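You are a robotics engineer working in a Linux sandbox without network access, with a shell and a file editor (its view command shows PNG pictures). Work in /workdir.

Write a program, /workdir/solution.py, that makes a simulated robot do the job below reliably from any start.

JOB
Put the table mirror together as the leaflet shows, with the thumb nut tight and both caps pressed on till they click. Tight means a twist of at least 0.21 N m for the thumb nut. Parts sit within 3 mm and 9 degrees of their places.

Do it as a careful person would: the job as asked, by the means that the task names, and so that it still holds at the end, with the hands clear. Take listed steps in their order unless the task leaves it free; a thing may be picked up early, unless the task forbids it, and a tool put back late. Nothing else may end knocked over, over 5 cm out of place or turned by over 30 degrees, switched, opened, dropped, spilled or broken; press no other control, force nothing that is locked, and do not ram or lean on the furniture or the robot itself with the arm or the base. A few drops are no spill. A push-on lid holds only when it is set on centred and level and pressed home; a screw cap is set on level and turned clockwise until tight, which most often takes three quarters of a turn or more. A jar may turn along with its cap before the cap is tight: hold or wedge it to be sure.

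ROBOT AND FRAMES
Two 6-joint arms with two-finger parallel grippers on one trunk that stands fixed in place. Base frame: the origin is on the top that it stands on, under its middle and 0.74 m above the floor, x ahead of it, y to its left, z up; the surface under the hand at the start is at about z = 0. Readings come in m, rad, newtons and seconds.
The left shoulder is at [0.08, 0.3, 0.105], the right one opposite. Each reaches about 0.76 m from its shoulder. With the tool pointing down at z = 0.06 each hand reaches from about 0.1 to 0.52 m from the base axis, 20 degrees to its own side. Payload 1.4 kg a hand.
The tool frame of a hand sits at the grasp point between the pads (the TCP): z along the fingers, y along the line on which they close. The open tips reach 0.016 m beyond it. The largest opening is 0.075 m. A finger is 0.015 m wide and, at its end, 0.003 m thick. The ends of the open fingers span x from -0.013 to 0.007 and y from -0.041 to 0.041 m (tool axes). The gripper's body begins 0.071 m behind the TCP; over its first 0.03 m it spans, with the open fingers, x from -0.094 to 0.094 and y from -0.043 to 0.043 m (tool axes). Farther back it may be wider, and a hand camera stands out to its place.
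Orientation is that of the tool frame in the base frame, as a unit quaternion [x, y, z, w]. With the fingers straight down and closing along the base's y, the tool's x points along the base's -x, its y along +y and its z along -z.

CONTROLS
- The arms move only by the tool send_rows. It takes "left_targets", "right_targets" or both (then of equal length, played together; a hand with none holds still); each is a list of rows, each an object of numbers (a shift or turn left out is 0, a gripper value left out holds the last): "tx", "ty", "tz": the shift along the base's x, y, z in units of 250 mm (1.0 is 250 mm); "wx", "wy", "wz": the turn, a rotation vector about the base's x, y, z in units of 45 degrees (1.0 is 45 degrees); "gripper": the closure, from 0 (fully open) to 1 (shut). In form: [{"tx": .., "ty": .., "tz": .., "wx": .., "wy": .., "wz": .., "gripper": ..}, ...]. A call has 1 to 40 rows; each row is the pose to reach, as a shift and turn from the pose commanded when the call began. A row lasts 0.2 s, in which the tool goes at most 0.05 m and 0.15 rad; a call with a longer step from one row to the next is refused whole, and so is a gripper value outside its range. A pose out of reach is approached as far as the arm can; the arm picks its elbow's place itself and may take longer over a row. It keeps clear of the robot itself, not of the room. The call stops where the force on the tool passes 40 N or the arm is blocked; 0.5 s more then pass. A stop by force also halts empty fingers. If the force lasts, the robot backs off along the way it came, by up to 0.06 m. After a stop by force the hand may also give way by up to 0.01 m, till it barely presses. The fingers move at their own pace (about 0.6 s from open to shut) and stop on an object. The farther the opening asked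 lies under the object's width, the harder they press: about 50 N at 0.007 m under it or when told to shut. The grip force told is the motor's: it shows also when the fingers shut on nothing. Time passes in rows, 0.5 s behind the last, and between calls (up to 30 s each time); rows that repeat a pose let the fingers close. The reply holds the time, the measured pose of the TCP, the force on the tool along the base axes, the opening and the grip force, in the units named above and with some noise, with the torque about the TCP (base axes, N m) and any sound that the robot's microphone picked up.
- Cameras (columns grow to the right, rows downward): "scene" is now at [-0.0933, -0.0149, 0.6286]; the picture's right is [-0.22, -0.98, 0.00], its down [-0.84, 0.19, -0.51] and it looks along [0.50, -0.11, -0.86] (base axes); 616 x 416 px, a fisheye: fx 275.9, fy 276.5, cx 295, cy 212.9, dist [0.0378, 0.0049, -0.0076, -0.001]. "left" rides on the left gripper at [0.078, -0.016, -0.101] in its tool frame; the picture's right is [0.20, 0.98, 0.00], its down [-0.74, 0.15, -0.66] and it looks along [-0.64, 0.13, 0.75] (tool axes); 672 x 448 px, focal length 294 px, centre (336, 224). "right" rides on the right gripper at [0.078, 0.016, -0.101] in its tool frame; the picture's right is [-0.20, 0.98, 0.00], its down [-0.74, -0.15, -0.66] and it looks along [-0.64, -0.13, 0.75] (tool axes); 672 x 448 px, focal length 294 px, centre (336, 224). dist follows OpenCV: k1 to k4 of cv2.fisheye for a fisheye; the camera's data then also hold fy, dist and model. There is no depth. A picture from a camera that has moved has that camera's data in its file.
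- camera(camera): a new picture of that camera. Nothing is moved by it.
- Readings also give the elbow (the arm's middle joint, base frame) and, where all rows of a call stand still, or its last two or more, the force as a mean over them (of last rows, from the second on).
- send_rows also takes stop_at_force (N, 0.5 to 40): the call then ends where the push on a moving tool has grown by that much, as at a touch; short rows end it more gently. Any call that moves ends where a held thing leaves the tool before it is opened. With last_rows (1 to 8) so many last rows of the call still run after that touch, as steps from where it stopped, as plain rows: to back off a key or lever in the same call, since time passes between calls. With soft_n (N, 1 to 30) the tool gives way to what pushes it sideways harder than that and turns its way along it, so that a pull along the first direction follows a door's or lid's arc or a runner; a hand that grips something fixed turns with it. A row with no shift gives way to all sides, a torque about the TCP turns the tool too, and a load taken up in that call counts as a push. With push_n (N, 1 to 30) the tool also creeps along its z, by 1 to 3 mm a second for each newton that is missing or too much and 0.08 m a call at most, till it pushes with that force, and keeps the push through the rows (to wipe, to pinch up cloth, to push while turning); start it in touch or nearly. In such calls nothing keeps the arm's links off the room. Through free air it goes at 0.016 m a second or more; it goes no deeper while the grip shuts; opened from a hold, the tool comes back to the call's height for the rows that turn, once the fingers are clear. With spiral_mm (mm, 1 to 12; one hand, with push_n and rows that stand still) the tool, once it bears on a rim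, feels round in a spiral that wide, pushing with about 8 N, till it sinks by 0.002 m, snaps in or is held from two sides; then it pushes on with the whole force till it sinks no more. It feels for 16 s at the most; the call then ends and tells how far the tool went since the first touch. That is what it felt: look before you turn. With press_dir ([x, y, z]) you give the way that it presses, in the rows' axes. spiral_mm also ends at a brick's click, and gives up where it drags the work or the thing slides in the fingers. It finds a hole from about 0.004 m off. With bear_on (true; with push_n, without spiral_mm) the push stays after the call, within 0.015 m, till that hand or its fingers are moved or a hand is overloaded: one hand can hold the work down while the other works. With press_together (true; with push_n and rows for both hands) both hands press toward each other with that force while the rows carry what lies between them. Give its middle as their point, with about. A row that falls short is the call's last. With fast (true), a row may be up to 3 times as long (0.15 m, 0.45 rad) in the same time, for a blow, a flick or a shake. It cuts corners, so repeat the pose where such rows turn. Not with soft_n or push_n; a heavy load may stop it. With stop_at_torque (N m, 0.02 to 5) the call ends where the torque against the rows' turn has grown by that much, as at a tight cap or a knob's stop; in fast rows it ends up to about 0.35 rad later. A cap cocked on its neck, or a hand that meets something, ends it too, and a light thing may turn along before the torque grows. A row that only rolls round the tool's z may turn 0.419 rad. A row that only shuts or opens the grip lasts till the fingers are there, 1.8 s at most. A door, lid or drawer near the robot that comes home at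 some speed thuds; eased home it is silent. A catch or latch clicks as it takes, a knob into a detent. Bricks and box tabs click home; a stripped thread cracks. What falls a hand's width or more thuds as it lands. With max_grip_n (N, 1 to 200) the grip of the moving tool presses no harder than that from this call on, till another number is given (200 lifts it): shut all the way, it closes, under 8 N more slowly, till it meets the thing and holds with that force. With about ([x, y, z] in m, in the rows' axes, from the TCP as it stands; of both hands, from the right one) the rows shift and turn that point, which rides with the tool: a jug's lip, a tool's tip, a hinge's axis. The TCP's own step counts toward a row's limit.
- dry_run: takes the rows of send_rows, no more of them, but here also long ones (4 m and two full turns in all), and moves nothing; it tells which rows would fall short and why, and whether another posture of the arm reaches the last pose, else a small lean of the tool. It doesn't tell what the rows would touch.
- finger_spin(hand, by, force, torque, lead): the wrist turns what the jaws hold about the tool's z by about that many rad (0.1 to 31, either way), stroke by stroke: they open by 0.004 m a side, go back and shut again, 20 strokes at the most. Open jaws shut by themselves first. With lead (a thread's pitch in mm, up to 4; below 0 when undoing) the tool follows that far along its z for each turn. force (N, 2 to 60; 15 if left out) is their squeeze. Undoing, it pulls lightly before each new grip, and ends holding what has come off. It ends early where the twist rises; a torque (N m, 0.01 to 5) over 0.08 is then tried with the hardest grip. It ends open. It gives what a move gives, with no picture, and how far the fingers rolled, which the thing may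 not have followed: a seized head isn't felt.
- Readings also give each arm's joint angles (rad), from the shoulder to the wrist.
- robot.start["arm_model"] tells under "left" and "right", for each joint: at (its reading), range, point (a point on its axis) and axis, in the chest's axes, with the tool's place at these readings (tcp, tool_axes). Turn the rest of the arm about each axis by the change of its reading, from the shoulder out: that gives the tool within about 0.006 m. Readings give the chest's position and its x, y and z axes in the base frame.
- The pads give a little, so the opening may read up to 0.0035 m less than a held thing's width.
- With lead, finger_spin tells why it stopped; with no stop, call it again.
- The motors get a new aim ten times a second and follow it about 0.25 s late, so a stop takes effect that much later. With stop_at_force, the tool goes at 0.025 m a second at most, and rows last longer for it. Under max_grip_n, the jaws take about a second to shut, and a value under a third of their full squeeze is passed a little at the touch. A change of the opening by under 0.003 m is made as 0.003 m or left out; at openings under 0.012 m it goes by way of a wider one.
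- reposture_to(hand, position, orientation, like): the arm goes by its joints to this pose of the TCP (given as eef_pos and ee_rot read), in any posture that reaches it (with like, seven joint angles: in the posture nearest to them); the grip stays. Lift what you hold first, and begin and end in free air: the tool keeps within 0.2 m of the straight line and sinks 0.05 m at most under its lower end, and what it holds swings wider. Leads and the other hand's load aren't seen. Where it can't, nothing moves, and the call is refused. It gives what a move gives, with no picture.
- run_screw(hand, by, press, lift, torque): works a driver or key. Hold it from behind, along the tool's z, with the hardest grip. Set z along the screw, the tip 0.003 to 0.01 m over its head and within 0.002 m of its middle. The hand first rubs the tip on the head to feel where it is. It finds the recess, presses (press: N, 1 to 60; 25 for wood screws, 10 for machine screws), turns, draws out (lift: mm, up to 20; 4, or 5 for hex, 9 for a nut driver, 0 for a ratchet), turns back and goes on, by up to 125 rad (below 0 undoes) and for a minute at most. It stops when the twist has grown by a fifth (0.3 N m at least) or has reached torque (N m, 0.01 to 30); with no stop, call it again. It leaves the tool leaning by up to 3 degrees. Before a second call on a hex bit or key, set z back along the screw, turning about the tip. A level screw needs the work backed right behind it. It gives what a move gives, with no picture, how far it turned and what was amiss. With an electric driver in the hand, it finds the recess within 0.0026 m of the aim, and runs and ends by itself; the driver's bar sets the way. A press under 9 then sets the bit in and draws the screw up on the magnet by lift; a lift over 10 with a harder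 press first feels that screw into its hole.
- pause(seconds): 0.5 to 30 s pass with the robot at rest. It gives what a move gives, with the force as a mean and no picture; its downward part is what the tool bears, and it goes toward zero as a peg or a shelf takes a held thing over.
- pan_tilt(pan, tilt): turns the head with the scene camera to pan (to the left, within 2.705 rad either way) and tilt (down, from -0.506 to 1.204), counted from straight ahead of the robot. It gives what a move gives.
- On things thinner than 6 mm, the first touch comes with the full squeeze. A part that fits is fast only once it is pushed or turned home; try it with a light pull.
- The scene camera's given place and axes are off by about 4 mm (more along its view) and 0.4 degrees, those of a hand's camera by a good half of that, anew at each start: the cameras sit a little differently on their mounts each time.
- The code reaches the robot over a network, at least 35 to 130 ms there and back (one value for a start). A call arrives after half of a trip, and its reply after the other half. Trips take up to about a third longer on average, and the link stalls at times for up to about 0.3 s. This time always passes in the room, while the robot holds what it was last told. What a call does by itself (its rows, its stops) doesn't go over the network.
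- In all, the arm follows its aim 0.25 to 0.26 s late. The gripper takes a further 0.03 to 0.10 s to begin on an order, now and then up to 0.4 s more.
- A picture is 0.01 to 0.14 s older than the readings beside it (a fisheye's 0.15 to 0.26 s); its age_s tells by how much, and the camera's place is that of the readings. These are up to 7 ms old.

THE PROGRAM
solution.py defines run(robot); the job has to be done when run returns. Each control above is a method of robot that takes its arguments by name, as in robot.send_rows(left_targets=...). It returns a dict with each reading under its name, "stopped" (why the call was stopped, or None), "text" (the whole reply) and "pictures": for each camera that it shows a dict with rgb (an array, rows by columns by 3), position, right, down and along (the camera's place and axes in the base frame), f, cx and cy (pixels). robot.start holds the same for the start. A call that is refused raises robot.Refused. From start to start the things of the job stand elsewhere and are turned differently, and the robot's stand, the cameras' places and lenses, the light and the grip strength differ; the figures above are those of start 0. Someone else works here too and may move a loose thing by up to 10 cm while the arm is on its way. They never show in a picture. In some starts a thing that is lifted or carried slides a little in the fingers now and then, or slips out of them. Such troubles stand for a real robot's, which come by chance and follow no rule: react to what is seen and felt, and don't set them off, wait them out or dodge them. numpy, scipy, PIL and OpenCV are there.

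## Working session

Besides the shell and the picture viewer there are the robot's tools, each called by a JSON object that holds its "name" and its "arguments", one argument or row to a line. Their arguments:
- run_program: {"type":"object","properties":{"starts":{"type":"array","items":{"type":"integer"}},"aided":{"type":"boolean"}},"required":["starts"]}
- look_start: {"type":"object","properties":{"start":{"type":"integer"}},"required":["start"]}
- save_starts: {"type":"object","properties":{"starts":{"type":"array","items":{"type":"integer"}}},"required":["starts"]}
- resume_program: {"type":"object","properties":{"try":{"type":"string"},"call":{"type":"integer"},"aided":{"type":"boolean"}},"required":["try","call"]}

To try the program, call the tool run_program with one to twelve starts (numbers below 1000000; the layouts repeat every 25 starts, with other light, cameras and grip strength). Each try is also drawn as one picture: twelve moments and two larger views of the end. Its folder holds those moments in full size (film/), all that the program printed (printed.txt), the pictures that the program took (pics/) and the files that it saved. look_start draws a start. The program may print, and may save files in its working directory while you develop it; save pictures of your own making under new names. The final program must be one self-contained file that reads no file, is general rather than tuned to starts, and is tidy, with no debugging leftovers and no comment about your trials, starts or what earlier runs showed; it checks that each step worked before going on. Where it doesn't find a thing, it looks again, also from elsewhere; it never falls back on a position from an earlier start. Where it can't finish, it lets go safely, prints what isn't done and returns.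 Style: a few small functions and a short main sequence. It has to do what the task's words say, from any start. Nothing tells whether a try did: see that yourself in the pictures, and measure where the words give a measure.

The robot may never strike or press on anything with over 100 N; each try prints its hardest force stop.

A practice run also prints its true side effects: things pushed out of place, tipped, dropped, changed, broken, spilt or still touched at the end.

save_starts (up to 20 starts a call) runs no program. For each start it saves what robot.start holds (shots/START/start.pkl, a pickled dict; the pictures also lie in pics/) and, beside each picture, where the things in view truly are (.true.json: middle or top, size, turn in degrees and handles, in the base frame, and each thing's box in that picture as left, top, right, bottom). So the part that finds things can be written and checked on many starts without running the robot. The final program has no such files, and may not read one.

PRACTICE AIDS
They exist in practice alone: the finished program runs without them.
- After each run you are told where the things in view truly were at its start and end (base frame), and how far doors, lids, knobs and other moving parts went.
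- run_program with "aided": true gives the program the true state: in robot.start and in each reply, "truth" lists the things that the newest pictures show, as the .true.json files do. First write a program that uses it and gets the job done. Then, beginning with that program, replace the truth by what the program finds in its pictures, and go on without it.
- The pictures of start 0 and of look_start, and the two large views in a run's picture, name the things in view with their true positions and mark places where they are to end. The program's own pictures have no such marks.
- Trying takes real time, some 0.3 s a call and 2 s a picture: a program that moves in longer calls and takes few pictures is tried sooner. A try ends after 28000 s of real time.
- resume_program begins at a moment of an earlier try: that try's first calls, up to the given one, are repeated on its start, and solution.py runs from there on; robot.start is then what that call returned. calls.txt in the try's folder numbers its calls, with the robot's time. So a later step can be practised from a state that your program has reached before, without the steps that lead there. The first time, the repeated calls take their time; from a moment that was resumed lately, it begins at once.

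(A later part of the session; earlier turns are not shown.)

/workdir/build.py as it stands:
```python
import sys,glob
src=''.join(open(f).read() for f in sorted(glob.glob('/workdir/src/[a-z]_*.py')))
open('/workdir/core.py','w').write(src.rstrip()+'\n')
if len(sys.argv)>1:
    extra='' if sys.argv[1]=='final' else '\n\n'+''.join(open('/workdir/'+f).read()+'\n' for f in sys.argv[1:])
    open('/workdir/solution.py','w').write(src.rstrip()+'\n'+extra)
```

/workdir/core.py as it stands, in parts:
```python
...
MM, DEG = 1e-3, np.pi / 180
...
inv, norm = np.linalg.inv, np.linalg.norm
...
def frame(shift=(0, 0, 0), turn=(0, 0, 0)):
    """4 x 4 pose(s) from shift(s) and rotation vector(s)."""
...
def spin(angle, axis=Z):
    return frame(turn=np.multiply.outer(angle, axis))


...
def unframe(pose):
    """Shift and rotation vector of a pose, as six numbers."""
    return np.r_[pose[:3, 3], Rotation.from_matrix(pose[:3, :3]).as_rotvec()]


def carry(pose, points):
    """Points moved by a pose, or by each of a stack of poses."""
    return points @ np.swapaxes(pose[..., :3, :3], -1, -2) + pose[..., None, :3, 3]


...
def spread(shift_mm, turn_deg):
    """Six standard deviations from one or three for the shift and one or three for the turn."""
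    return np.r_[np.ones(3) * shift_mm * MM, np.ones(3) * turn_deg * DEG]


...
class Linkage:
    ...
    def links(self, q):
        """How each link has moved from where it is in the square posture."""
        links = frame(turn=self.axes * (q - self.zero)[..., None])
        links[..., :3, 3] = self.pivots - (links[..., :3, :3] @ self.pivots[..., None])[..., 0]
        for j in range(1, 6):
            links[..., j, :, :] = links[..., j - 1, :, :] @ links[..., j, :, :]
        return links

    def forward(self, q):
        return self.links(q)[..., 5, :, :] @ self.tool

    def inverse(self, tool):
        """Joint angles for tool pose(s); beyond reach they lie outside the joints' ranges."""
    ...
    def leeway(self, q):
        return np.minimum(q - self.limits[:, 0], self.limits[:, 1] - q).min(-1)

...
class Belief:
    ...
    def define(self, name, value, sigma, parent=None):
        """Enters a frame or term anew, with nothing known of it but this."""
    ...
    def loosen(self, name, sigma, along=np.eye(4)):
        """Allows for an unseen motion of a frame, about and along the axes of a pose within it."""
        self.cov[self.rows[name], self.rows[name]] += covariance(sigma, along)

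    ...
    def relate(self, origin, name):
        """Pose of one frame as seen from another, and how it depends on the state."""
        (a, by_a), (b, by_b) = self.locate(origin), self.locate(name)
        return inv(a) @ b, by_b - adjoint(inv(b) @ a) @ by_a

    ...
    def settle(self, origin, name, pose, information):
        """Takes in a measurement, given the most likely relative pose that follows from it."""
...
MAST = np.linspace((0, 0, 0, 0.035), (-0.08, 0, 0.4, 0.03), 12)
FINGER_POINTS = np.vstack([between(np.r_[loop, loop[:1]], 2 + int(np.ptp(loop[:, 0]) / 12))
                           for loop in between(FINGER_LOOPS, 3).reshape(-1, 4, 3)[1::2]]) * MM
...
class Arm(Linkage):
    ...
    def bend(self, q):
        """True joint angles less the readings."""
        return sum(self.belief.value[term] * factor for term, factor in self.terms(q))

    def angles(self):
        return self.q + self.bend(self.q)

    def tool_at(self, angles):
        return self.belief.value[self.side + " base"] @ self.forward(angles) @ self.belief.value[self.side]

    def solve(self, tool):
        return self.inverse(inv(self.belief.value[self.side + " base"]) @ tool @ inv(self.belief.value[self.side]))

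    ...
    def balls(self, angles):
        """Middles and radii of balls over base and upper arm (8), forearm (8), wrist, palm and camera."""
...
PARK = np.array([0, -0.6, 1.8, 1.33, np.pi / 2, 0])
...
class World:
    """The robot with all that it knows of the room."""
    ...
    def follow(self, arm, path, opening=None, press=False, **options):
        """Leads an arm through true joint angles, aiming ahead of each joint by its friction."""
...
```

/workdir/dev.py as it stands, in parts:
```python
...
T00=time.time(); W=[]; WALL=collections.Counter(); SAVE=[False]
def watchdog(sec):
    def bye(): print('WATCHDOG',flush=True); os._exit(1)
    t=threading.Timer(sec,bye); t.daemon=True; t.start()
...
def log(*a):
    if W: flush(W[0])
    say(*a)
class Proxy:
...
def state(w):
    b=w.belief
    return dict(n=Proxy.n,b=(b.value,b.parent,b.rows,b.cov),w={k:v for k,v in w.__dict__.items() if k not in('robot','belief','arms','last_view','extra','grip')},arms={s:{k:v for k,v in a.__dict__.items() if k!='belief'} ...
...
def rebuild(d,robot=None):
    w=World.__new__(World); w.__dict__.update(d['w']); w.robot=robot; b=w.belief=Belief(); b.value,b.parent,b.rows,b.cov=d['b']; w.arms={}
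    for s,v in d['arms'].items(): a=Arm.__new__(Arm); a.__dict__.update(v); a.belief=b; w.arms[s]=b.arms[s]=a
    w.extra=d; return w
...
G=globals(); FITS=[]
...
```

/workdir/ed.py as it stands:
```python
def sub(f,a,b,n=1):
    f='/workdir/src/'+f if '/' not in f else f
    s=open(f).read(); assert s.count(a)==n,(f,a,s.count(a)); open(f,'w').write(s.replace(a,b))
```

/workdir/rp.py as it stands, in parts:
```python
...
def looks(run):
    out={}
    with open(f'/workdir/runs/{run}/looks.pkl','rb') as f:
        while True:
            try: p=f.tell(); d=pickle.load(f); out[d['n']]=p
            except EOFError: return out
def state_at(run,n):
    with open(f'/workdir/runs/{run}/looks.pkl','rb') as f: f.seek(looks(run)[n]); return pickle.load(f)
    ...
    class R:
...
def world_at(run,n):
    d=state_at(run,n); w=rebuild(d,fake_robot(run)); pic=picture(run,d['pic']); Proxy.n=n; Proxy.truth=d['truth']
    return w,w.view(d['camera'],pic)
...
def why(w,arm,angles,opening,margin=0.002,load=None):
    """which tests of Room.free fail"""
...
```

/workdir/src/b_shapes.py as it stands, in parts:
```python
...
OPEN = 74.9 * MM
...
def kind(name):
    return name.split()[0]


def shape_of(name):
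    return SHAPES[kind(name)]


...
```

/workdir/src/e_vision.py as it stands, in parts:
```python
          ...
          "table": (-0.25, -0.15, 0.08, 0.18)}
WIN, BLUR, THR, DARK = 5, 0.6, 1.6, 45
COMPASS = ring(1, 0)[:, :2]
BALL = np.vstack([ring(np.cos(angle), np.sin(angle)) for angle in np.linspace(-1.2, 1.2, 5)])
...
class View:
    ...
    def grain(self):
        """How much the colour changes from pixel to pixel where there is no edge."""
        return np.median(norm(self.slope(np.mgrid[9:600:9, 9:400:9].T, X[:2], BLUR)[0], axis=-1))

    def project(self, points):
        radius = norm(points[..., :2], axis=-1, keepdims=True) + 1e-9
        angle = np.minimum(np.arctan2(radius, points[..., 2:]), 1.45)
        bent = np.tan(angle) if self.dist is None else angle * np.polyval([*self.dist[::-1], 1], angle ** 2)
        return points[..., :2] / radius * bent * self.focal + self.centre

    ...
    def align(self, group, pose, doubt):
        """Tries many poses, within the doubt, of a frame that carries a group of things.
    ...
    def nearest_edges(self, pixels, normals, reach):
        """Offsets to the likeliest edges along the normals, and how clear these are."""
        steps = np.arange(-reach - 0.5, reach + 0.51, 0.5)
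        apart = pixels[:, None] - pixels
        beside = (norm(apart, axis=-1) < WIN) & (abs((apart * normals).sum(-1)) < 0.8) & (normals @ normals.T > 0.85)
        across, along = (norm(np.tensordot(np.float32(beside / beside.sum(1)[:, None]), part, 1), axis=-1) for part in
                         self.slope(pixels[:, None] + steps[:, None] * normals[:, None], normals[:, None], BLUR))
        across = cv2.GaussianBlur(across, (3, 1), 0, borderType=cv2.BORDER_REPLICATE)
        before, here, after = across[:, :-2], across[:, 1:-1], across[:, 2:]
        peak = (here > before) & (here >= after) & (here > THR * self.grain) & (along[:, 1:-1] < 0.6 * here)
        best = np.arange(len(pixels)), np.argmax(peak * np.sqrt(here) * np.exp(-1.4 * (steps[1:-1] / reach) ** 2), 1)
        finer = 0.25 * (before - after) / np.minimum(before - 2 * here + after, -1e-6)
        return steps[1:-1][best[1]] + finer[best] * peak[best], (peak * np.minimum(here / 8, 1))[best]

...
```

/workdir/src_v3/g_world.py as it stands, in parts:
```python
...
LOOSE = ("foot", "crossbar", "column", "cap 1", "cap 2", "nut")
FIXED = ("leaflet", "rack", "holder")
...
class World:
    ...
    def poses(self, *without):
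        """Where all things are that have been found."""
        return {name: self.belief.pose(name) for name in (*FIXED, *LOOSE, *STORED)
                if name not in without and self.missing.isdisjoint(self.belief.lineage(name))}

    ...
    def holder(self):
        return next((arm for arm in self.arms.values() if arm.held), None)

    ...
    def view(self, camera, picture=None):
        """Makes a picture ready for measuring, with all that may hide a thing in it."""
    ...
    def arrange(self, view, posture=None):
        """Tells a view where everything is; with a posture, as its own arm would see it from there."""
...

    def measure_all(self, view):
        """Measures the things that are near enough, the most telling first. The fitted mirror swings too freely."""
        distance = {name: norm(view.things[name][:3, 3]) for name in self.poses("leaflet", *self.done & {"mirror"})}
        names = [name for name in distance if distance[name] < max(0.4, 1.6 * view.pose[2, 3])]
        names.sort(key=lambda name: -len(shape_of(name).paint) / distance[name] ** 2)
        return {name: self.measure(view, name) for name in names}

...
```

```bash
cd /workdir; python - <<'E'
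from ed import sub
sub('e_vision.py','WIN, BLUR, THR, DARK = 5, 0.6, 1.6, 45\n','DARK = 45  # no edge can be asked for where the picture is darker than this\n')
sub('e_vision.py','< WIN)','< 5)')
sub('e_vision.py','normals[:, None], BLUR))','normals[:, None], 0.6))')
sub('e_vision.py','X[:2], BLUR)','X[:2], 0.6)')
sub('e_vision.py','THR * self.grain','2.2 * self.grain')
sub('g_world.py','''    def measure_all(self, view):
        """Measures the things that are near enough, the most telling first. The fitted mirror swings too freely."""
        distance = {name: norm(view.things[name][:3, 3]) for name in self.poses("leaflet", *self.done & {"mirror"})}
        names = [name for name in distance if distance[name] < max(0.4, 1.6 * view.pose[2, 3])]
        names.sort(key=lambda name: -len(shape_of(name).paint) / distance[name] ** 2)
''','''    def regain(self, view, base, names):
        """Roughly lays the things that ride on a frame onto the picture, all as one."""
        believed, doubt = self.belief.relate(view.camera, base)[0], self.belief.doubt(view.camera, base)
        pose, _, information = view.align({name: view.things[name] for name in names}, believed, doubt)
        if information is not None:
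            self.belief.settle(view.camera, base, pose, information)
            self.arrange(view)

    def astray(self, camera):
        """About how far off a camera's sight lines may be, in radians."""
        return np.sqrt(np.diag(self.belief.doubt("scene camera", camera)) @ [16, 16, 4, 1, 1, 0.3])

    def measure_all(self, view):
        """Measures the things that are near enough, the most telling first. The fitted mirror swings too freely."""
        distance = {name: norm(view.things[name][:3, 3]) for name in self.poses("leaflet", *self.done & {"mirror"})}
        standing = [name for name in distance if self.belief.parent[name] not in self.arms]
        if standing and self.astray(view.camera) > 0.025:
            self.regain(view, "scene camera", standing)
        names = [name for name in distance if distance[name] < max(0.4, 1.6 * view.pose[2, 3])]
        names.sort(key=lambda name: -len(shape_of(name).paint) / distance[name] ** 2)
''')
E
python build.py
cat > t_cal.py <<'E'
"""looks with the arm's calibration thrown away"""
from rp import *
import multiprocessing as mp
G['print']=lambda *a,**k:None
GOOD={'025_start11':999,'025_start2':999,'026_start114':999,'027_start104':300,'027_start107':333,'027_start108':78,'027_start109':999,'027_start126':200,'027_start128':123,'027_start137':999,'026_start112':148,'026_start101':110}
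SIG=np.array([15,15,18,60,55,50])*1e-3
def job(a):
    run,n,seed=a; w,v=world_at(run,n); rng=np.random.default_rng(n+seed); side=kind(v.camera)
    if side=='scene' or w.holder() or v.pose[2,3]<0.2: return
    seen=w.measure_all(v); good=[k for k in seen if seen[k]]
    if len(good)<2: return
    ref={k:v.things[k] for k in good}; b=w.belief
    for k in LOOSE+FIXED:
        if b.parent[k] is None: 
            b.value[k]=b.value[k]@frame(np.r_[rng.normal(size=2)*1.5e-3,0]); b.loosen(k,spread([2,2,0],[0,0,1]))
    b.define(side+' offset',b.value[side+' offset']+rng.normal(size=6)*SIG,SIG); b.loosen(side+' base',spread(2,0.5),frame(w.arms[side].pivots[0]))
    w.arrange(v); err=lambda:max(norm(v.project(v.things[k][None,:3,3])-v.project(ref[k][None,:3,3])) for k in ref); e0=err(); v.notes=[]; t=time.time()
    seen=w.measure_all(v)
    return run,n,round(e0),round(err(),1),len(good),round(time.time()-t,1),' '.join(v.notes)
if __name__=='__main__':
    jobs=[(r,n,s) for r,m in GOOD.items() for n in list(looks(r)) if n<m and (n<32 or state_at(r,n)['w']['unsure']) for s in range(int(sys.argv[1]))]
    res=list(filter(None,mp.Pool(2).map(job,jobs,2))); del G['print']
    for r in res:
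        if r[3]>3: print(*r)
    print(len(res),'bad',sum(r[3]>3 for r in res),'time',np.mean([r[5] for r in res]))
E
export OMP_NUM_THREADS=1 OPENBLAS_NUM_THREADS=1; time timeout 580 python t_cal.py 2
```

```text
026_start114 19 76 179.1 2 1.1 !cro 0/63.000000001 p0.0 !hol 23/96.000000001 p0.0 !pos2 24/151.000000001 p0.1 !pos1 40/173.000000001 p0.2
026_start114 29 301 4.1 6 1.2 rac 94/143.000000001 foo 99/19.000000001 mir 83/169.000000001 cap1 83/105.000000001 nut 93/148.000000001 cap2 95/92.000000001
027_start109 430 101 5.1 2 0.4 rac 90/95.000000001 cap2 96/97.000000001
027_start109 430 15 3.2 2 0.4 rac 90/100.000000001 cap2 96/98.000000001
027_start128 51 64 5.8 4 1.1 !mir 45/75.000000001 p0.9 col 93/49.000000001 cap2 87/118.000000001 cap1 95/102.000000001
027_start128 104 29 3.8 2 0.8 foo 99/44.000000001 !rac 56/92.000000001 p0.8 !mir 21/79.000000001 p0.9 cap2 80/109.000000001 cap1 79/86.000000001 nut 75/97.000000001
027_start128 120 147 3.5 4 1.2 rac 99/24.000000001 mir 99/16.000000001 foo 67/135.000000001 !cro 63/68.000000001 p0.9 nut 94/149.000000001
026_start101 30 77 5.8 4 0.8 cro 96/184.000000001 hol 95/88.000000001 !pos1 65/29.000000001 p1.0 col 75/112.000000001 !nut 57/98.000000001 p0.8
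184 bad 8 time 0.869021739130435
real	2m8.846s
user	4m6.861s
sys	0m6.341s
```

```bash
cd /workdir; grep -n -B6 -m1 "robot's body" runs/027_start126/printed.txt | cut -c1-420; grep -h "robot's body\|out of reach" runs/02*/printed.txt | cut -c1-250 | sort | uniq -c | sort -rn | head -20; grep -l "dry_run" exp*.py lib0.py; grep -h -m3 -A3 "dry" runs/00*/printed.txt | head -20 | cut -c1-400
```

```text
150-done: mirror
151-[280] CHECKPOINT cap 1 766s
152-[281] look s foo 86/58 hol 79/119 !pos2 55/42 p0.9 cro 68/79 !pos1 67/29 p0.9 col 88/18 cap1 73/49 cap2 79/29 | 
153-[281] choice right 1 2.5
154-[281] choice right 0 3.2
155-[283] look r foo 82/42 cro 92/30 hol 80/108 cap1 89/93 | 
156:[284] send_rows  right hand out of reach, approached as far as the arm can: row 2 (row 2: the arm would meet the robot's body; short by 0.007 m and 0.0 rad)
      5 setback: a part is out of reach
      1 [472] send_rows  right hand out of reach, approached as far as the arm can: row 1 (row 1: the arm would meet the robot's body; short by 0.01 m and 0.0 rad)
      1 [471] send_rows  right hand out of reach, approached as far as the arm can: row 1 (row 1: the arm would meet the robot's body; short by 0.01 m and 0.0 rad)
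      1 [470] send_rows  right hand out of reach, approached as far as the arm can: row 1 (row 1: the arm would meet the robot's body; short by 0.01 m and 0.0 rad)
      1 [469] send_rows  right hand out of reach, approached as far as the arm can: row 1 (row 1: the arm would meet the robot's body; short by 0.011 m and 0.0 rad)
      1 [468] send_rows  right hand out of reach, approached as far as the arm can: row 1 (row 1: the arm would meet the robot's body; short by 0.011 m and 0.0 rad)
      1 [467] send_rows  right hand out of reach, approached as far as the arm can: row 1 (row 1: the arm would meet the robot's body; short by 0.01 m and 0.0 rad)
      1 [465] send_rows  right hand out of reach, approached as far as the arm can: row 1 (row 1: the arm would meet the robot's body; short by 0.01 m and 0.0 rad)
      1 [464] send_rows  right hand out of reach, approached as far as the arm can: row 1 (row 1: the arm would meet the robot's body; short by 0.011 m and 0.0 rad)
      1 [463] send_rows  right hand out of reach, approached as far as the arm can: row 1 (row 1: the arm would meet the robot's body; short by 0.011 m and 0.0 rad)
      1 [462] send_rows  right hand out of reach, approached as far as the arm can: row 1 (row 1: the arm would meet the robot's body; short by 0.011 m and 0.0 rad)
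      1 [461] send_rows  right hand out of reach, approached as far as the arm can: row 1 (row 1: the arm would meet the robot's body; short by 0.011 m and 0.0 rad)
      1 [460] send_rows  right hand out of reach, approached as far as the arm can: row 1 (row 1: the arm would meet the robot's body; short by 0.01 m and 0.0 rad)
      1 [458] send_rows  right hand out of reach, approached as far as the arm can: row 1 (row 1: the arm would meet the robot's body; short by 0.011 m and 0.0 rad)
      1 [457] send_rows  right hand out of reach, approached as far as the arm can: row 1 (row 1: the arm would meet the robot's body; short by 0.01 m and 0.0 rad)
      1 [456] send_rows  right hand out of reach, approached as far as the arm can: row 1 (row 1: the arm would meet the robot's body; short by 0.011 m and 0.0 rad)
      1 [455] send_rows  right hand out of reach, approached as far as the arm can: row 1 (row 1: the arm would meet the robot's body; short by 0.011 m and 0.0 rad)
      1 [454] send_rows  right hand out of reach, approached as far as the arm can: row 1 (row 1: the arm would meet the robot's body; short by 0.011 m and 0.0 rad)
      1 [453] send_rows  right hand out of reach, approached as far as the arm can: row 1 (row 1: the arm would meet the robot's body; short by 0.011 m and 0.0 rad)
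      1 [451] send_rows  right hand out of reach, approached as far as the arm can: row 1 (row 1: the arm would meet the robot's body; short by 0.011 m and 0.0 rad)
```

```bash
cd /workdir; python - <<'E'
from rp import *
for n in (283,286,293):
    try: d=state_at('027_start126',n)
    except KeyError: print(list(looks('027_start126'))[55:70]); continue
    w=rebuild(d); a=w.arms['right']; print(n,a.q,a.bend(a.q)*1e3,why(w,a,a.angles(),a.opening),why(w,a,a.q,a.opening),a.forward(a.q)[:3,3],a.pivots,a.opening)
E
cat > x_dry.py <<'E'
def run(robot):
    watchdog(500); w=World(Proxy(robot)); rng=np.random.default_rng(1); out=[]
    arm=w.arms['right']; w.follow(arm,np.linspace(arm.solve(frame(Z*0.025)@w.belief.pose('right')),PARK,8)); w.follow(w.arms['left'],np.linspace(w.arms['left'].solve(frame(Z*0.025)@w.belief.pose('left')),PARK,8))
    home=arm.forward(arm.q); k=0
    while len(out)<500 and k<400000 and time.time()-T00<420:
        k+=1
        r,a=rng.uniform(0.05,0.22),rng.uniform(-1.8,2.2); p=arm.pivots[0]*[1,1,0]+[r*np.cos(a),r*np.sin(a),rng.uniform(0.01,0.18)]
        if len(out)%5==0: p=np.array([rng.uniform(0.03,0.16),rng.uniform(-0.15,0.1),rng.uniform(0.01,0.2)])
        T=frame(p,Z*rng.uniform(-3.2,3.2))@spin(np.pi-rng.uniform(-0.6,0.8),Y)@spin(rng.normal()*0.1,X); q=arm.inverse(T)
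        if arm.leeway(q)<0.05: continue
        m,rad=arm.balls(q[None]); own=(norm(m[:,16:,None]-m[:,None,:6],axis=-1).min(2)-rad[0]-rad[16:]).min()
        mast=(cdist(m[0],MAST[:,:3])-MAST[:,3]-rad[:,None]).min()
        if not(-0.01<min(own,mast-0.012)<0.035): continue
        rows=[]
        for P in arm.forward(np.linspace(arm.q,q,9)[1:]):
            row=np.r_[(P-home)[:3,3]/0.25,unframe(P@inv(home))[3:]/(45*DEG)]; rows.append(dict(zip(("tx","ty","tz","wx","wy","wz"),row.tolist())))
        try: t=robot.dry_run(right_targets=rows)['text']
        except robot.Refused as e: t='REF '+str(e)
        out.append((q,own,mast,t))
        if len(out)<8: print(own,mast,t)
    pickle.dump((state(w),out),open('dry.pkl','wb')); print(len(out),k)
E
python build.py dev.py x_dry.py
```

```text
283 [ 1.09 -0.57  2.47  1.09  1.31 -0.93] [  8.19   9.31  -4.98   3.41  22.52 -23.1 ] ([], 'own 30', 'lee 0.444') ([], 'own 25', 'lee 0.447') [ 0.12 -0.17  0.06] [[ 0.06 -0.3   0.06]
 [ 0.08 -0.3   0.11]
 [ 0.08 -0.3   0.37]
 [ 0.33 -0.3   0.43]
 [ 0.33 -0.3   0.36]
 [ 0.33 -0.3   0.36]] 0.0429
[256, 257, 259, 261, 263, 266, 268, 270, 280, 281, 283, 285, 292, 299, 306]
[256, 257, 259, 261, 263, 266, 268, 270, 280, 281, 283, 285, 292, 299, 306]
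```

{"name": "run_program", "arguments": {
  "starts": [0],
  "aided": true
}}

```text
start 0: the program ran to its end; ended at 52 s after 502 calls; force stops 0; side effects: none; picture: runs/028_start0/film.png
truly, at the start (base frame, m): mirror foot middle [0.185, -0.196, 0.044], turned -16.0 degrees; cream column middle [0.365, -0.129, 0.025], turned -31.0 degrees; crossbar middle [0.136, 0.051, 0.016], turned -50.0 degrees; forked post middle [0.243, 0.035, 0.059], turned -45.0 degrees; forked post middle [0.289, -0.012, 0.059], turned -45.0 degrees; round mirror middle [0.591, -0.314, 0.08], turned -45.0 degrees; thumb nut middle [0.469, -0.347, 0.008], turned -103.0 degrees; post cap middle [0.487, -0.452, 0.009], turned -33.0 degrees; post cap middle [0.393, -0.305, 0.009], turned -77.0 degrees; leaflet middle [0.563, 0.046, 0.133], turned -47.0 degrees
truly, at the end (base frame, m): mirror foot middle [0.185, -0.196, 0.044], turned -16.0 degrees; cream column middle [0.365, -0.129, 0.025], turned -31.0 degrees; crossbar middle [0.136, 0.051, 0.016], turned -50.0 degrees; forked post middle [0.243, 0.035, 0.059], turned -45.0 degrees; forked post middle [0.289, -0.012, 0.059], turned -45.0 degrees; round mirror middle [0.591, -0.314, 0.08], turned -45.0 degrees; thumb nut middle [0.469, -0.347, 0.008], turned -103.0 degrees; post cap middle [0.487, -0.452, 0.009], turned -33.0 degrees; post cap middle [0.393, -0.305, 0.009], turned -77.0 degrees; leaflet middle [0.563, 0.046, 0.133], turned -47.0 degrees
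0.022168246312929255 0.07293224391100409 every row is in reach
0.032698941243626545 0.16156101770207681 every row is in reach
0.027103610415091475 0.22424152450280788 every row is in reach
0.0003835298026460543 0.20492521043281545 every row is in reach
0.011428644364607235 0.1904844083082537 right hand would fall short: row 8 (row 8: the arm would meet the robot's body; short by 0.012 m and 0.07 rad; no clear posture reaches the last pose from here)
0.08420790827625416 0.03865876926381853 right hand would fall short: row 8 (row 8: the arm would meet the robot's body; short by 0.008 m and 0.052 rad; no clear posture reaches the last pose from here; it does with the tool turned by [-0.227, -0.105, 0.035] rad about the base axes)
0.03063517671928749 0.15730626917114868 every row is in reach
500 2999
```

```bash
cd /workdir; cat > t_dry.py <<'E'
from rp import *
d,out=pickle.load(open('runs/028_start0/dry.pkl','rb')); w=rebuild(d); arm=w.arms['right']
q=np.array([o[0] for o in out]); own=np.array([o[1] for o in out]); mast=np.array([o[2] for o in out]); bad=np.array(["body" in o[3] for o in out])
print(collections.Counter(re.sub(r'[-\d.]+','#',o[3])[:110] for o in out).most_common(6))
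short=np.array([float((re.findall(r'short by ([\d.]+) m',o[3]) or [0])[-1]) for o in out])
for lo in np.arange(-0.01,0.035,0.005):
    s=(own>lo)&(own<lo+0.005)&(mast>0.05); t=(mast-0.012>lo)&(mast-0.012<lo+0.005)&(own>0.04); print(f'{lo:.3f} own {bad[s].sum()}/{s.sum()} mast {bad[t].sum()}/{t.sum()}')
m,r=arm.balls(q); D=norm(m[:,16:,None]-m[:,None,:8],axis=-1)-r[:8]-r[16:,None]; M=cdist(m.reshape(-1,3),MAST[:,:3]).reshape(len(q),-1,12)-MAST[:,3]-r[:,None]
for k in np.flatnonzero(bad&(own>0.012)&(mast>0.022))[:50]:
    print(q[k],arm.forward(q[k])[:3,3]*1e3,f'own {own[k]*1e3:.0f}',np.unravel_index(D[k].argmin(),D[k].shape),f'mast {mast[k]*1e3:.0f}',np.unravel_index(M[k].argmin(),M[k].shape),short[k])
E
python t_dry.py | sed 's/np.int64//g'
```

```text
[('every row is in reach', 310), ("right hand would fall short: row # (row #: the arm would meet the robot's body; short by # m and # rad; no cle", 101), ("right hand would fall short: row #, # (row #: the arm would meet the robot's body; short by # m and # rad; no ", 54), ('right hand would fall short: row #, # (row #: joint # at its end (# is at the shoulder); short by # m and # ra', 9), ("right hand would fall short: row # (row #: the arm would meet the robot's body; short by # m and # rad; anothe", 8), ("right hand would fall short: row #, # (row #: the arm would meet the robot's body; short by # m and # rad; ano", 6)]
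-0.010 own 19/34 mast 5/15
-0.005 own 20/36 mast 4/11
0.000 own 20/46 mast 7/16
0.005 own 15/29 mast 6/13
0.010 own 19/43 mast 5/20
0.015 own 13/35 mast 1/10
0.020 own 17/39 mast 1/12
0.025 own 6/41 mast 3/20
0.030 own 4/41 mast 0/11
[ 1.42  0.59  1.73  1.33  1.73 -0.58] [144.99 -70.84  14.08] own 84 ((24), (4)) mast 39 ((20), (1)) 0.008
[ 1.33 -0.22  2.39  1.33  1.78 -0.61] [ 137.11 -233.48   69.2 ] own 13 ((24), (3)) mast 97 ((16), (4)) 0.01
[-1.27 -0.39  2.52  1.2   2.16  1.82] [  43.05 -437.2    35.74] own 25 ((13), (1)) mast 165 ((7), (9)) 0.007
[-1.02 -0.44  2.54  1.09  1.86  1.73] [ 130.56 -425.32   25.48] own 30 ((9), (1)) mast 153 ((7), (9)) 0.007
[ 0.77 -0.25  2.43  1.24  1.69 -0.67] [ 158.77 -268.77   52.81] own 17 ((24), (3)) mast 186 ((20), (2)) 0.006
[ 1.38  0.24  1.93  1.07  1.08 -2.01] [76.49 18.25 35.02] own 171 ((4), (3)) mast 26 ((18), (4)) 0.044
[ 0.38 -0.64  2.49  1.22  1.46 -1.56] [ 189.47 -275.95   61.96] own 21 ((12), (1)) mast 224 ((20), (3)) 0.003
[ 1.52  0.31  1.92  0.53  1.31 -0.36] [49.76 81.32 15.8 ] own 172 ((24), (2)) mast 26 ((32), (2)) 0.021
[ 0.22 -0.61  2.45  1.34  1.31  1.05] [ 129.11 -202.55   89.76] own 21 ((9), (1)) mast 153 ((39), (5)) 0.01
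[ 2.18  0.06  2.41  1.06  1.86 -0.55] [  51.69 -167.75   18.39] own 16 ((24), (2)) mast 38 ((16), (4)) 0.029
[ 1.57 -0.1   2.28  1.12  1.1   0.81] [ -42.82 -132.86   76.34] own 85 ((13), (2)) mast 23 ((20), (3)) 0.016
[-1.39 -0.83  2.39  1.46  1.14  1.78] [ 184.37 -383.05  140.61] own 16 ((1), (2)) mast 72 ((7), (7)) 0.01
[ 0.03 -0.43  2.41  1.39  1.5  -1.82] [ 173.91 -327.49   62.54] own 25 ((8), (1)) mast 224 ((0), (1)) 0.009
[-1.71 -0.66  2.35  1.38  1.7   1.  ] [  61.19 -404.19   98.49] own 28 ((13), (2)) mast 130 ((7), (8)) 0.012
[ 1.72 -0.62  2.59  0.96  1.35 -1.19] [  39.46 -151.09   35.78] own 24 ((16), (1)) mast 59 ((16), (6)) 0.042
[ 2.02 -0.86  2.25  1.45  1.47 -0.78] [  32.36 -209.83  140.49] own 25 ((24), (3)) mast 122 ((16), (9)) 0.01
[1.44 0.5  1.7  0.98 1.37 1.58] [30.84 78.03 13.91] own 208 ((18), (6)) mast 35 ((29), (2)) 0.027
[-1.09 -0.18  2.41  1.39  1.17  0.34] [ 160.16 -321.19   85.63] own 16 ((13), (2)) mast 219 ((7), (9)) 0.007
[ 1.46  0.01  2.43 -0.02  1.52  0.02] [89.96 52.46 11.45] own 142 ((22), (1)) mast 26 ((32), (2)) 0.018
[ 2.52 -0.91  2.45  1.41  1.65 -1.72] [   5.78 -191.2   105.25] own 15 ((8), (1)) mast 126 ((39), (5)) 0.033
[-0.72 -0.9   2.83  0.65  1.01 -0.92] [ 223.54 -364.94   28.34] own 19 ((21), (1)) mast 99 ((7), (7)) 0.024
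[ 1.07 -0.58  2.37  1.45  1.28 -1.98] [ 111.2  -187.98   86.92] own 34 ((8), (2)) mast 138 ((17), (5)) 0.006
[ 1.47 -0.71  2.53  1.26  1.94  1.88] [  93.8  -174.5    59.96] own 12 ((9), (1)) mast 70 ((40), (4)) 0.028
[-0.64 -0.28  2.46  1.29  1.81 -0.8 ] [  81.61 -403.24   60.61] own 15 ((16), (1)) mast 203 ((7), (9)) 0.004
[-1.78 -0.36  2.46  1.11  1.67  1.04] [  54.15 -430.77   39.4 ] own 31 ((13), (1)) mast 189 ((7), (9)) 0.04
[-1.6  -0.56  2.43  1.26  1.64  0.58] [  69.87 -397.74   72.61] own 18 ((13), (1)) mast 138 ((7), (8)) 0.003
[ 2.27  0.07  2.22  1.05  1.69 -0.58] [ -20.82 -135.87   26.93] own 42 ((24), (2)) mast 41 ((14), (7)) 0.046
[ 0.55 -0.5   2.34  1.45  1.54  0.86] [ 108.94 -224.8    97.33] own 22 ((13), (2)) mast 142 ((40), (5)) 0.006
[ 0.63 -0.19  2.47  1.26  1.19  0.55] [  72.83 -188.4    62.79] own 16 ((13), (1)) mast 147 ((40), (5)) 0.009
[ 0.1  -0.57  2.44  1.27  1.89  1.44] [ 182.49 -298.63   65.4 ] own 22 ((13), (1)) mast 214 ((39), (3)) 0.005
[ 2.17 -0.65  2.4   1.34  2.01  1.51] [  18.15 -182.37   86.56] own 26 ((13), (1)) mast 80 ((16), (7)) 0.012
[ 2.33 -0.49  2.45  1.29  1.85 -0.88] [  53.66 -179.     80.  ] own 22 ((16), (1)) mast 88 ((16), (6)) 0.024
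[ 1.46 -0.54  2.44  1.34  1.39  1.45] [  -0.62 -186.97   79.59] own 22 ((5), (1)) mast 96 ((16), (5)) 0.02
[-1.51 -0.57  2.47  1.11  1.53 -0.79] [  44.12 -432.82   62.35] own 19 ((24), (2)) mast 131 ((7), (8)) 0.016
[ 0.39 -0.52  2.43  1.33  1.53  0.89] [ 126.03 -228.6    74.  ] own 15 ((13), (1)) mast 148 ((40), (4)) 0.028
[ 2.45 -0.43  2.51  0.9   1.72 -1.84] [ -53.05 -120.52   50.26] own 58 ((4), (1)) mast 25 ((39), (4)) 0.048
[ 1.14 -0.36  2.44  1.38  1.02 -1.93] [  57.35 -179.54   54.65] own 22 ((16), (1)) mast 108 ((17), (4)) 0.043
[ 0.29 -0.56  2.46  1.32  1.88 -1.57] [ 194.67 -355.8    87.29] own 15 ((4), (1)) mast 224 ((0), (1)) 0.008
[-0.18 -0.6   2.56  1.17  1.79 -1.52] [ 165.68 -399.22   58.82] own 13 ((8), (1)) mast 196 ((7), (9)) 0.008
[-0.35 -0.47  2.73  0.89  2.17 -1.84] [ 145.72 -468.2    42.97] own 14 ((4), (1)) mast 187 ((7), (9)) 0.005
[ 1.49  0.41  1.71  1.2   1.58 -0.46] [102.37 -19.48  39.85] own 94 ((24), (4)) mast 37 ((24), (3)) 0.004
[-1.9  -0.56  2.6   1.06  1.21 -1.59] [  33.32 -435.37   26.18] own 20 ((16), (1)) mast 165 ((7), (8)) 0.011
[ 0.75 -0.5   2.43  1.39  1.93 -1.28] [ 195.38 -307.66   98.62] own 24 ((4), (1)) mast 215 ((15), (5)) 0.004
[ 2.59 -0.09  2.46  1.2   1.8  -0.66] [  21.37 -200.94   39.75] own 20 ((24), (3)) mast 123 ((29), (3)) 0.014
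[-0.1  -0.54  2.46  1.31  1.71 -0.94] [ 141.85 -366.29   73.68] own 14 ((16), (1)) mast 208 ((7), (9)) 0.023
[ 1.77 -0.66  2.57  1.05  1.97 -1.86] [ 128.7  -121.31   84.52] own 19 ((4), (1)) mast 63 ((16), (6)) 0.029
[-1.32 -0.51  2.58  1.04  1.68  1.79] [ 121.46 -440.16   26.6 ] own 25 ((5), (1)) mast 138 ((7), (9)) 0.015
[ 0.37 -0.66  2.39  1.36  1.46  0.81] [ 127.64 -220.2    97.6 ] own 23 ((13), (2)) mast 150 ((40), (5)) 0.018
[ 2.04 -0.39  2.4   1.23  1.91 -1.45] [  82.52 -130.6    85.41] own 47 ((4), (1)) mast 28 ((16), (6)) 0.028
[-1.51 -0.83  2.34  1.47  1.66  1.14] [  89.84 -387.16  116.17] own 24 ((13), (2)) mast 82 ((7), (7)) 0.025
```

```bash
cd /workdir; cat > t_dry2.py <<'E'
from rp import *
from scipy.optimize import minimize
d,out=pickle.load(open('runs/028_start0/dry.pkl','rb')); w=rebuild(d); arm=w.arms['right']
out=[o for o in out if 'joint' not in o[3] and 'REF' not in o[3]]
q=np.array([o[0] for o in out]); bad=np.array(["body" in o[3] for o in out]); m,r=arm.balls(q); T=arm.forward(q)
short=np.array([float((re.findall(r'short by ([\d.]+) m',o[3]) or [0])[-1]) for o in out])
L=arm.links(q)
def model(p,soft=True):
    x0,x1,yw,z0,z1,rp,rc,bx,bz,br,ur,fy,fz,fr,t0,t1,t2,tx=p
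    pts=np.array([(x,y,z) for x in np.linspace(x0,x1,3) for y in (-yw,0,yw) for z in (z0,z1)]+[(78,16,-101)]+[(-8,s*fy,z) for s in(-1,1) for z in (fz,-35)])*MM
    rad=np.r_[[rp]*18,rc,[fr]*4]*MM; P=carry(T,pts)
    base=carry(L[:,0],arm.pivots[:1]*[1,1,0]+[bx*MM,0,bz*MM]); A=np.concatenate([base,m[:,1:8]],1); ra=np.r_[br,[ur]*7]*MM
    D=(norm(P[:,:,None]-A[:,None],axis=-1)-rad[:,None]-ra).reshape(len(q),-1)
    M=np.r_[[[tx*MM,0,0.02]],MAST[1:,:3]]; rm=np.r_[t0,t1,t1,[t2]*9]*MM
    E=(norm(P[:,:,None]-M,axis=-1)-rad[:,None]-rm).reshape(len(q),-1); D=np.c_[D,E]
    return -np.log(np.exp(-D/0.002).sum(1))*0.002 if soft else D.min(1)
p0=np.array([-80,-5,27,-85,-130,20,25,0,60,50,50,45,0,8,60,40,35,0.])
f=lambda p:np.logaddexp(0,model(p)/0.003*np.where(bad,1,-1)).sum()+((p-p0)**2).sum()/2000
p=minimize(f,p0,method='L-BFGS-B',options=dict(maxiter=150,eps=0.05)).x; print(dict(zip('x0,x1,yw,z0,z1,rp,rc,bx,bz,br,ur,fy,fz,fr,t0,t1,t2,tx'.split(','),p.round().tolist())))
c=model(p); print(len(q),'wrong',((c<0)!=bad).sum(),'missed',np.sort(c[bad])[::-1][:15]*1e3,'false',np.sort(c[~bad])[:15]*1e3)
E
timeout 550 python t_dry2.py
```

```text
{'x0': -73.0, 'x1': -4.0, 'yw': 56.0, 'z0': -62.0, 'z1': -167.0, 'rp': 14.0, 'rc': 14.0, 'bx': 101.0, 'bz': 53.0, 'br': 12.0, 'ur': 48.0, 'fy': 35.0, 'fz': -2.0, 'fr': 12.0, 't0': 82.0, 't1': 48.0, 't2': 33.0, 'tx': -34.0}
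485 wrong 47 missed [17.13 16.3  14.44 13.67 10.69  9.3   7.51  7.39  6.58  6.17  5.47  4.57  4.53  3.52  3.42] false [-10.57  -9.83  -8.04  -7.22  -4.39  -4.18  -3.83  -3.77  -3.71  -3.61  -3.56  -3.36  -2.58  -2.54  -1.97]
```

```bash
cd /workdir; cat > t_dry3.py <<'E'
from rp import *
d,out=pickle.load(open('runs/028_start0/dry.pkl','rb')); w=rebuild(d); arm=w.arms['right']
out=[o for o in out if 'joint' not in o[3] and 'REF' not in o[3]]
q=np.array([o[0] for o in out]); bad=np.array(["body" in o[3] for o in out])
def meas(q,op=OPEN):
    m,r=arm.balls(q); P=carry(arm.tool_at(q),np.vstack([(FINGER_POINTS+Y*op/2)*[1,s,1] for s in(-1,1)]))
    M=np.hstack([m,P]); R=np.r_[r,np.full(P.shape[1],0.005)]
    D=norm(M[:,16:,None]-m[:,None,:8],axis=-1)-r[0]-R[16:,None]; E=cdist(M.reshape(-1,3),MAST[:,:3]).reshape(len(q),-1,12)-MAST[:,3]-R[:,None]
    return D,E,M
D,E,M=meas(q); own=D.min((1,2)); mast=E.min((1,2))
for lo in np.arange(-0.03,0.045,0.005):
    s=(own>lo)&(own<lo+0.005)&(mast>0.05); t=(mast>lo)&(mast<lo+0.005)&(own>0.03); print(f'{lo:.3f} own {bad[s].sum()}/{s.sum()} mast {bad[t].sum()}/{t.sum()}')
for k in np.flatnonzero(bad&(own>0.008)&(mast>0.015))[:50]:
    i,j=np.unravel_index(D[k].argmin(),D[k].shape); a,b=np.unravel_index(E[k].argmin(),E[k].shape)
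    print(q[k],f'own {own[k]*1e3:.0f}',j,carry(inv(arm.tool_at(q[k])),M[k,16+i][None])[0].round(3)*1e3,f'mast {mast[k]*1e3:.0f}',b,M[k,a]*1e3)
for n in (283,285,292):
    qq=rebuild(state_at('027_start126',n)).arms['right'].q[None]; print(qq,[meas(qq,o)[0].min()*1e3 for o in(0.043,OPEN)])
E
timeout 550 python t_dry3.py
```

```text
-0.030 own 16/16 mast 1/1
-0.025 own 16/16 mast 2/2
-0.020 own 24/26 mast 2/2
-0.015 own 21/28 mast 3/3
-0.010 own 12/37 mast 5/8
-0.005 own 9/35 mast 6/10
0.000 own 4/43 mast 3/6
0.005 own 1/21 mast 5/19
0.010 own 2/16 mast 2/11
0.015 own 1/17 mast 0/11
0.020 own 0/10 mast 1/11
0.025 own 0/24 mast 2/10
0.030 own 0/15 mast 0/6
0.035 own 0/0 mast 0/3
0.040 own 0/0 mast 0/6
[ 1.85 -0.41  2.44  1.05  1.62  0.41] own 10 2 [  93.    9. -104.] mast 17 6 [ -4.84 -74.4  223.16]
[ 1.38  0.24  1.93  1.07  1.08 -2.01] own 144 3 [-94.  64. -88.] mast 23 4 [ 22.79  32.61 145.42]
[ 2.18  0.06  2.41  1.06  1.86 -0.55] own 16 2 [  90.   27. -104.] mast 34 2 [-34.22 -69.63  59.45]
[-0.72 -0.9   2.83  0.65  1.01 -0.92] own 14 1 [ 10.  64. -88.] mast 99 7 [ -80.98 -177.55  269.01]
[ 2.27  0.07  2.22  1.05  1.69 -0.58] own 42 2 [  90.   27. -104.] mast 26 3 [-34.37 -63.47 108.44]
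[ 2.45 -0.43  2.51  0.9   1.72 -1.84] own 31 1 [-94.  64. -88.] mast 25 4 [ -2.49 -63.54 167.93]
[ 2.04 -0.39  2.4   1.23  1.91 -1.45] own 18 1 [-68.  62. -61.] mast 28 6 [-43.82 -95.66 219.69]
[-1.89 -0.48  2.62  0.77  1.25 -1.01] own 18 1 [ 10.  64. -88.] mast 176 8 [  91.75 -203.38  339.13]
[1.48 0.02 2.26 1.38 1.35 0.38] own 11 1 [  7. -44. -10.] mast 32 2 [ 24.39 -53.39  98.04]
[-1.8  -0.11  2.44  1.05  1.44  0.36] own 13 2 [  93.    9. -104.] mast 224 1 [  60.  -300.1   64. ]
[[ 1.09 -0.57  2.47  1.09  1.31 -0.93]] [np.float64(11.924750004356447), np.float64(2.4811504901493158)]
[[ 1.06 -0.58  2.55  1.03  1.31 -0.97]] [np.float64(3.9369482192103233), np.float64(-6.999914580480398)]
[[ 1.05 -0.58  2.55  1.03  1.31 -0.98]] [np.float64(4.426411919423817), np.float64(-6.6731839161200215)]
```

```bash
cd /workdir; for r in 027_start137 027_start109 026_start114 025_start11 025_start2 027_start104 026_start112 026_start103 026_start101; do echo $r; grep -h "steered cap\|lowered cap\|released cap\|at cap\|snap" runs/$r/printed.txt | cut -c1-100 | head -24; done
```

```text
027_start137
[325] at cap 1 pitch 22 roll 0 up -0.9
[337] steered cap 1 [-0.5 1.2 0.4 0.1 0.5 -0.0] 8 calls
[341] lowered cap 1 [0.6 0.5 1.9 0.5 0.0 -0.4]
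[344] released cap 1 post 1 [0.1 -0.1 0.3 0.1 -0.2 -0.1]
[352] send_rows  heard: snap
[360] at cap 2 pitch 30 roll 0 up -0.9
[368] steered cap 2 [-0.6 0.8 -0.1 -0.0 -0.0 0.1] 4 calls
[372] lowered cap 2 [0.9 0.9 1.9 1.2 0.6 0.0]
[375] released cap 2 post 2 [1.1 0.4 -0.1 -0.1 0.7 0.4]
[386] send_rows  heard: snap
027_start109
[362] at cap 1 pitch 30 roll 0 up -0.9
[371] steered cap 1 [0.3 0.4 1.9 0.6 0.1 -0.3] 5 calls
[374] lowered cap 1 [-1.4 2.5 8.3 1.4 0.6 0.2]
[392] steered cap 1 [0.3 -0.0 -1.0 0.0 -0.1 0.0] 15 calls
[395] lowered cap 1 [-2.4 3.2 8.6 1.6 0.8 0.3]
[410] steered cap 1 [0.2 -0.3 1.3 -0.1 0.1 -0.1] 12 calls
[414] lowered cap 1 [0.6 2.1 1.7 1.6 -0.5 0.3]
[417] released cap 1 post 1 [-1.1 1.0 0.5 0.1 -1.1 0.1]
[425] send_rows  heard: snap
[436] at cap 2 pitch 22 roll 0 up -0.9
[446] steered cap 2 [0.3 0.5 -1.5 -0.6 -0.1 -0.2] 6 calls
[449] lowered cap 2 [-2.2 2.5 9.0 2.1 0.6 0.8]
[466] steered cap 2 [0.3 -0.4 0.2 -0.0 -0.0 -0.2] 14 calls
[470] lowered cap 2 [-1.1 2.7 6.7 2.2 0.2 0.5]
[490] steered cap 2 [0.5 0.9 -1.0 -0.3 -0.0 0.0] 17 calls
[494] lowered cap 2 [-0.8 3.3 0.7 0.9 0.0 -0.3]
[497] released cap 2 post 2 [-2.9 0.2 -1.2 0.6 -0.5 -0.1]
[504] send_rows  heard: snap
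026_start114
[310] at cap 1 pitch 22 roll 0 up -0.9
[317] steered cap 1 [0.3 -0.2 -0.7 0.1 -0.3 -0.1] 3 calls
[321] lowered cap 1 [-1.4 0.5 2.4 0.7 0.8 -0.2]
[324] released cap 1 post 1 [-0.7 -0.2 0.1 0.5 -0.2 -0.3]
[332] send_rows  heard: snap
[346] at cap 2 pitch 45 roll 6 up -0.7
[376] at cap 2 pitch 45 roll 13 up -0.7
[384] steered cap 2 [-1.0 0.4 -0.5 -0.1 0.1 0.2] 3 calls
[387] lowered cap 2 [1.1 0.1 4.7 0.3 -0.6 0.4]
[390] released cap 2 None [-2.9 1.6 0.0 0.0 -0.0 -0.7]
[398] at cap 2 pitch 22 roll 0 up -0.9
[408] steered cap 2 [0.4 -0.8 1.1 -0.0 0.2 0.4] 6 calls
[412] lowered cap 2 [-0.8 1.5 0.8 0.0 0.8 -0.7]
[415] released cap 2 post 2 [-1.0 -0.5 -0.5 0.4 -0.3 -0.7]
[423] send_rows  heard: snap
025_start11
[310] at cap 1 pitch 22 roll 0 up -0.9
[319] steered cap 1 [-0.4 0.3 1.7 0.2 0.2 0.1] 5 calls
[323] lowered cap 1 [0.8 0.8 2.2 1.0 -0.5 -0.1]
[326] released cap 1 post 1 [-0.9 1.0 0.6 0.6 -0.3 -0.8]
[334] send_rows  heard: snap
[346] at cap 2 pitch 30 roll 0 up -0.9
[355] steered cap 2 [0.2 0.2 0.1 -0.3 -0.1 0.3] 5 calls
[359] lowered cap 2 [-0.2 -1.8 1.5 -1.3 -0.7 -1.0]
[362] released cap 2 post 2 [0.0 -0.1 0.7 0.1 0.8 -0.1]
[370] send_rows  heard: snap
025_start2
[314] at cap 1 pitch 38 roll 0 up -0.8
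[322] steered cap 1 [-0.3 0.4 0.4 0.3 -0.1 -0.2] 4 calls
[326] lowered cap 1 [0.9 0.2 1.3 0.9 -0.2 0.2]
[329] released cap 1 post 1 [-0.6 0.1 0.2 -0.6 -0.9 0.8]
[337] send_rows  heard: snap
[347] at cap 2 pitch 30 roll 0 up -0.9
[360] steered cap 2 [-0.6 0.4 0.0 0.1 -0.0 -0.1] 9 calls
[364] lowered cap 2 [-0.8 -1.0 2.4 -0.0 -0.0 -0.1]
[367] released cap 2 post 2 [-0.2 1.3 -0.5 0.3 -0.2 0.1]
[375] send_rows  heard: snap
027_start104
[302] at cap 1 pitch 30 roll 0 up -0.9
[312] steered cap 1 [-0.4 -0.0 -0.4 0.1 0.3 0.0] 5 calls
[315] lowered cap 1 [0.3 -2.7 9.8 0.4 -0.5 0.1]
[336] steered cap 1 [-0.9 -1.9 -0.3 -0.5 0.4 -0.1] 3 calls
[340] lowered cap 1 [-0.3 2.3 -0.4 0.0 -0.9 0.0]
[343] released cap 1 None [1.0 0.8 -0.0 0.0 0.0 -0.3]
[349] at cap 1 pitch 15 roll 0 up -1.0
[362] at cap 1 pitch -40 roll 0 up 0.8
[369] steered cap 1 [-1.1 -1.0 -0.0 0.3 -0.1 -0.3] 3 calls
[373] lowered cap 1 [-1.2 2.9 -1.5 -0.9 -1.0 -0.2]
[376] released cap 1 None [-0.0 2.3 -3.6 -0.9 0.0 -0.0]
[382] at cap 1 pitch -70 roll 0 up -0.3
[390] steered cap 1 [-0.8 0.1 0.0 0.0 0.1 -0.1] 3 calls
[394] lowered cap 1 [-0.2 0.5 1.5 0.4 -0.7 0.2]
[397] released cap 1 None [0.0 0.5 2.2 0.1 0.0 -0.0]
026_start112
026_start103
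026_start101
```

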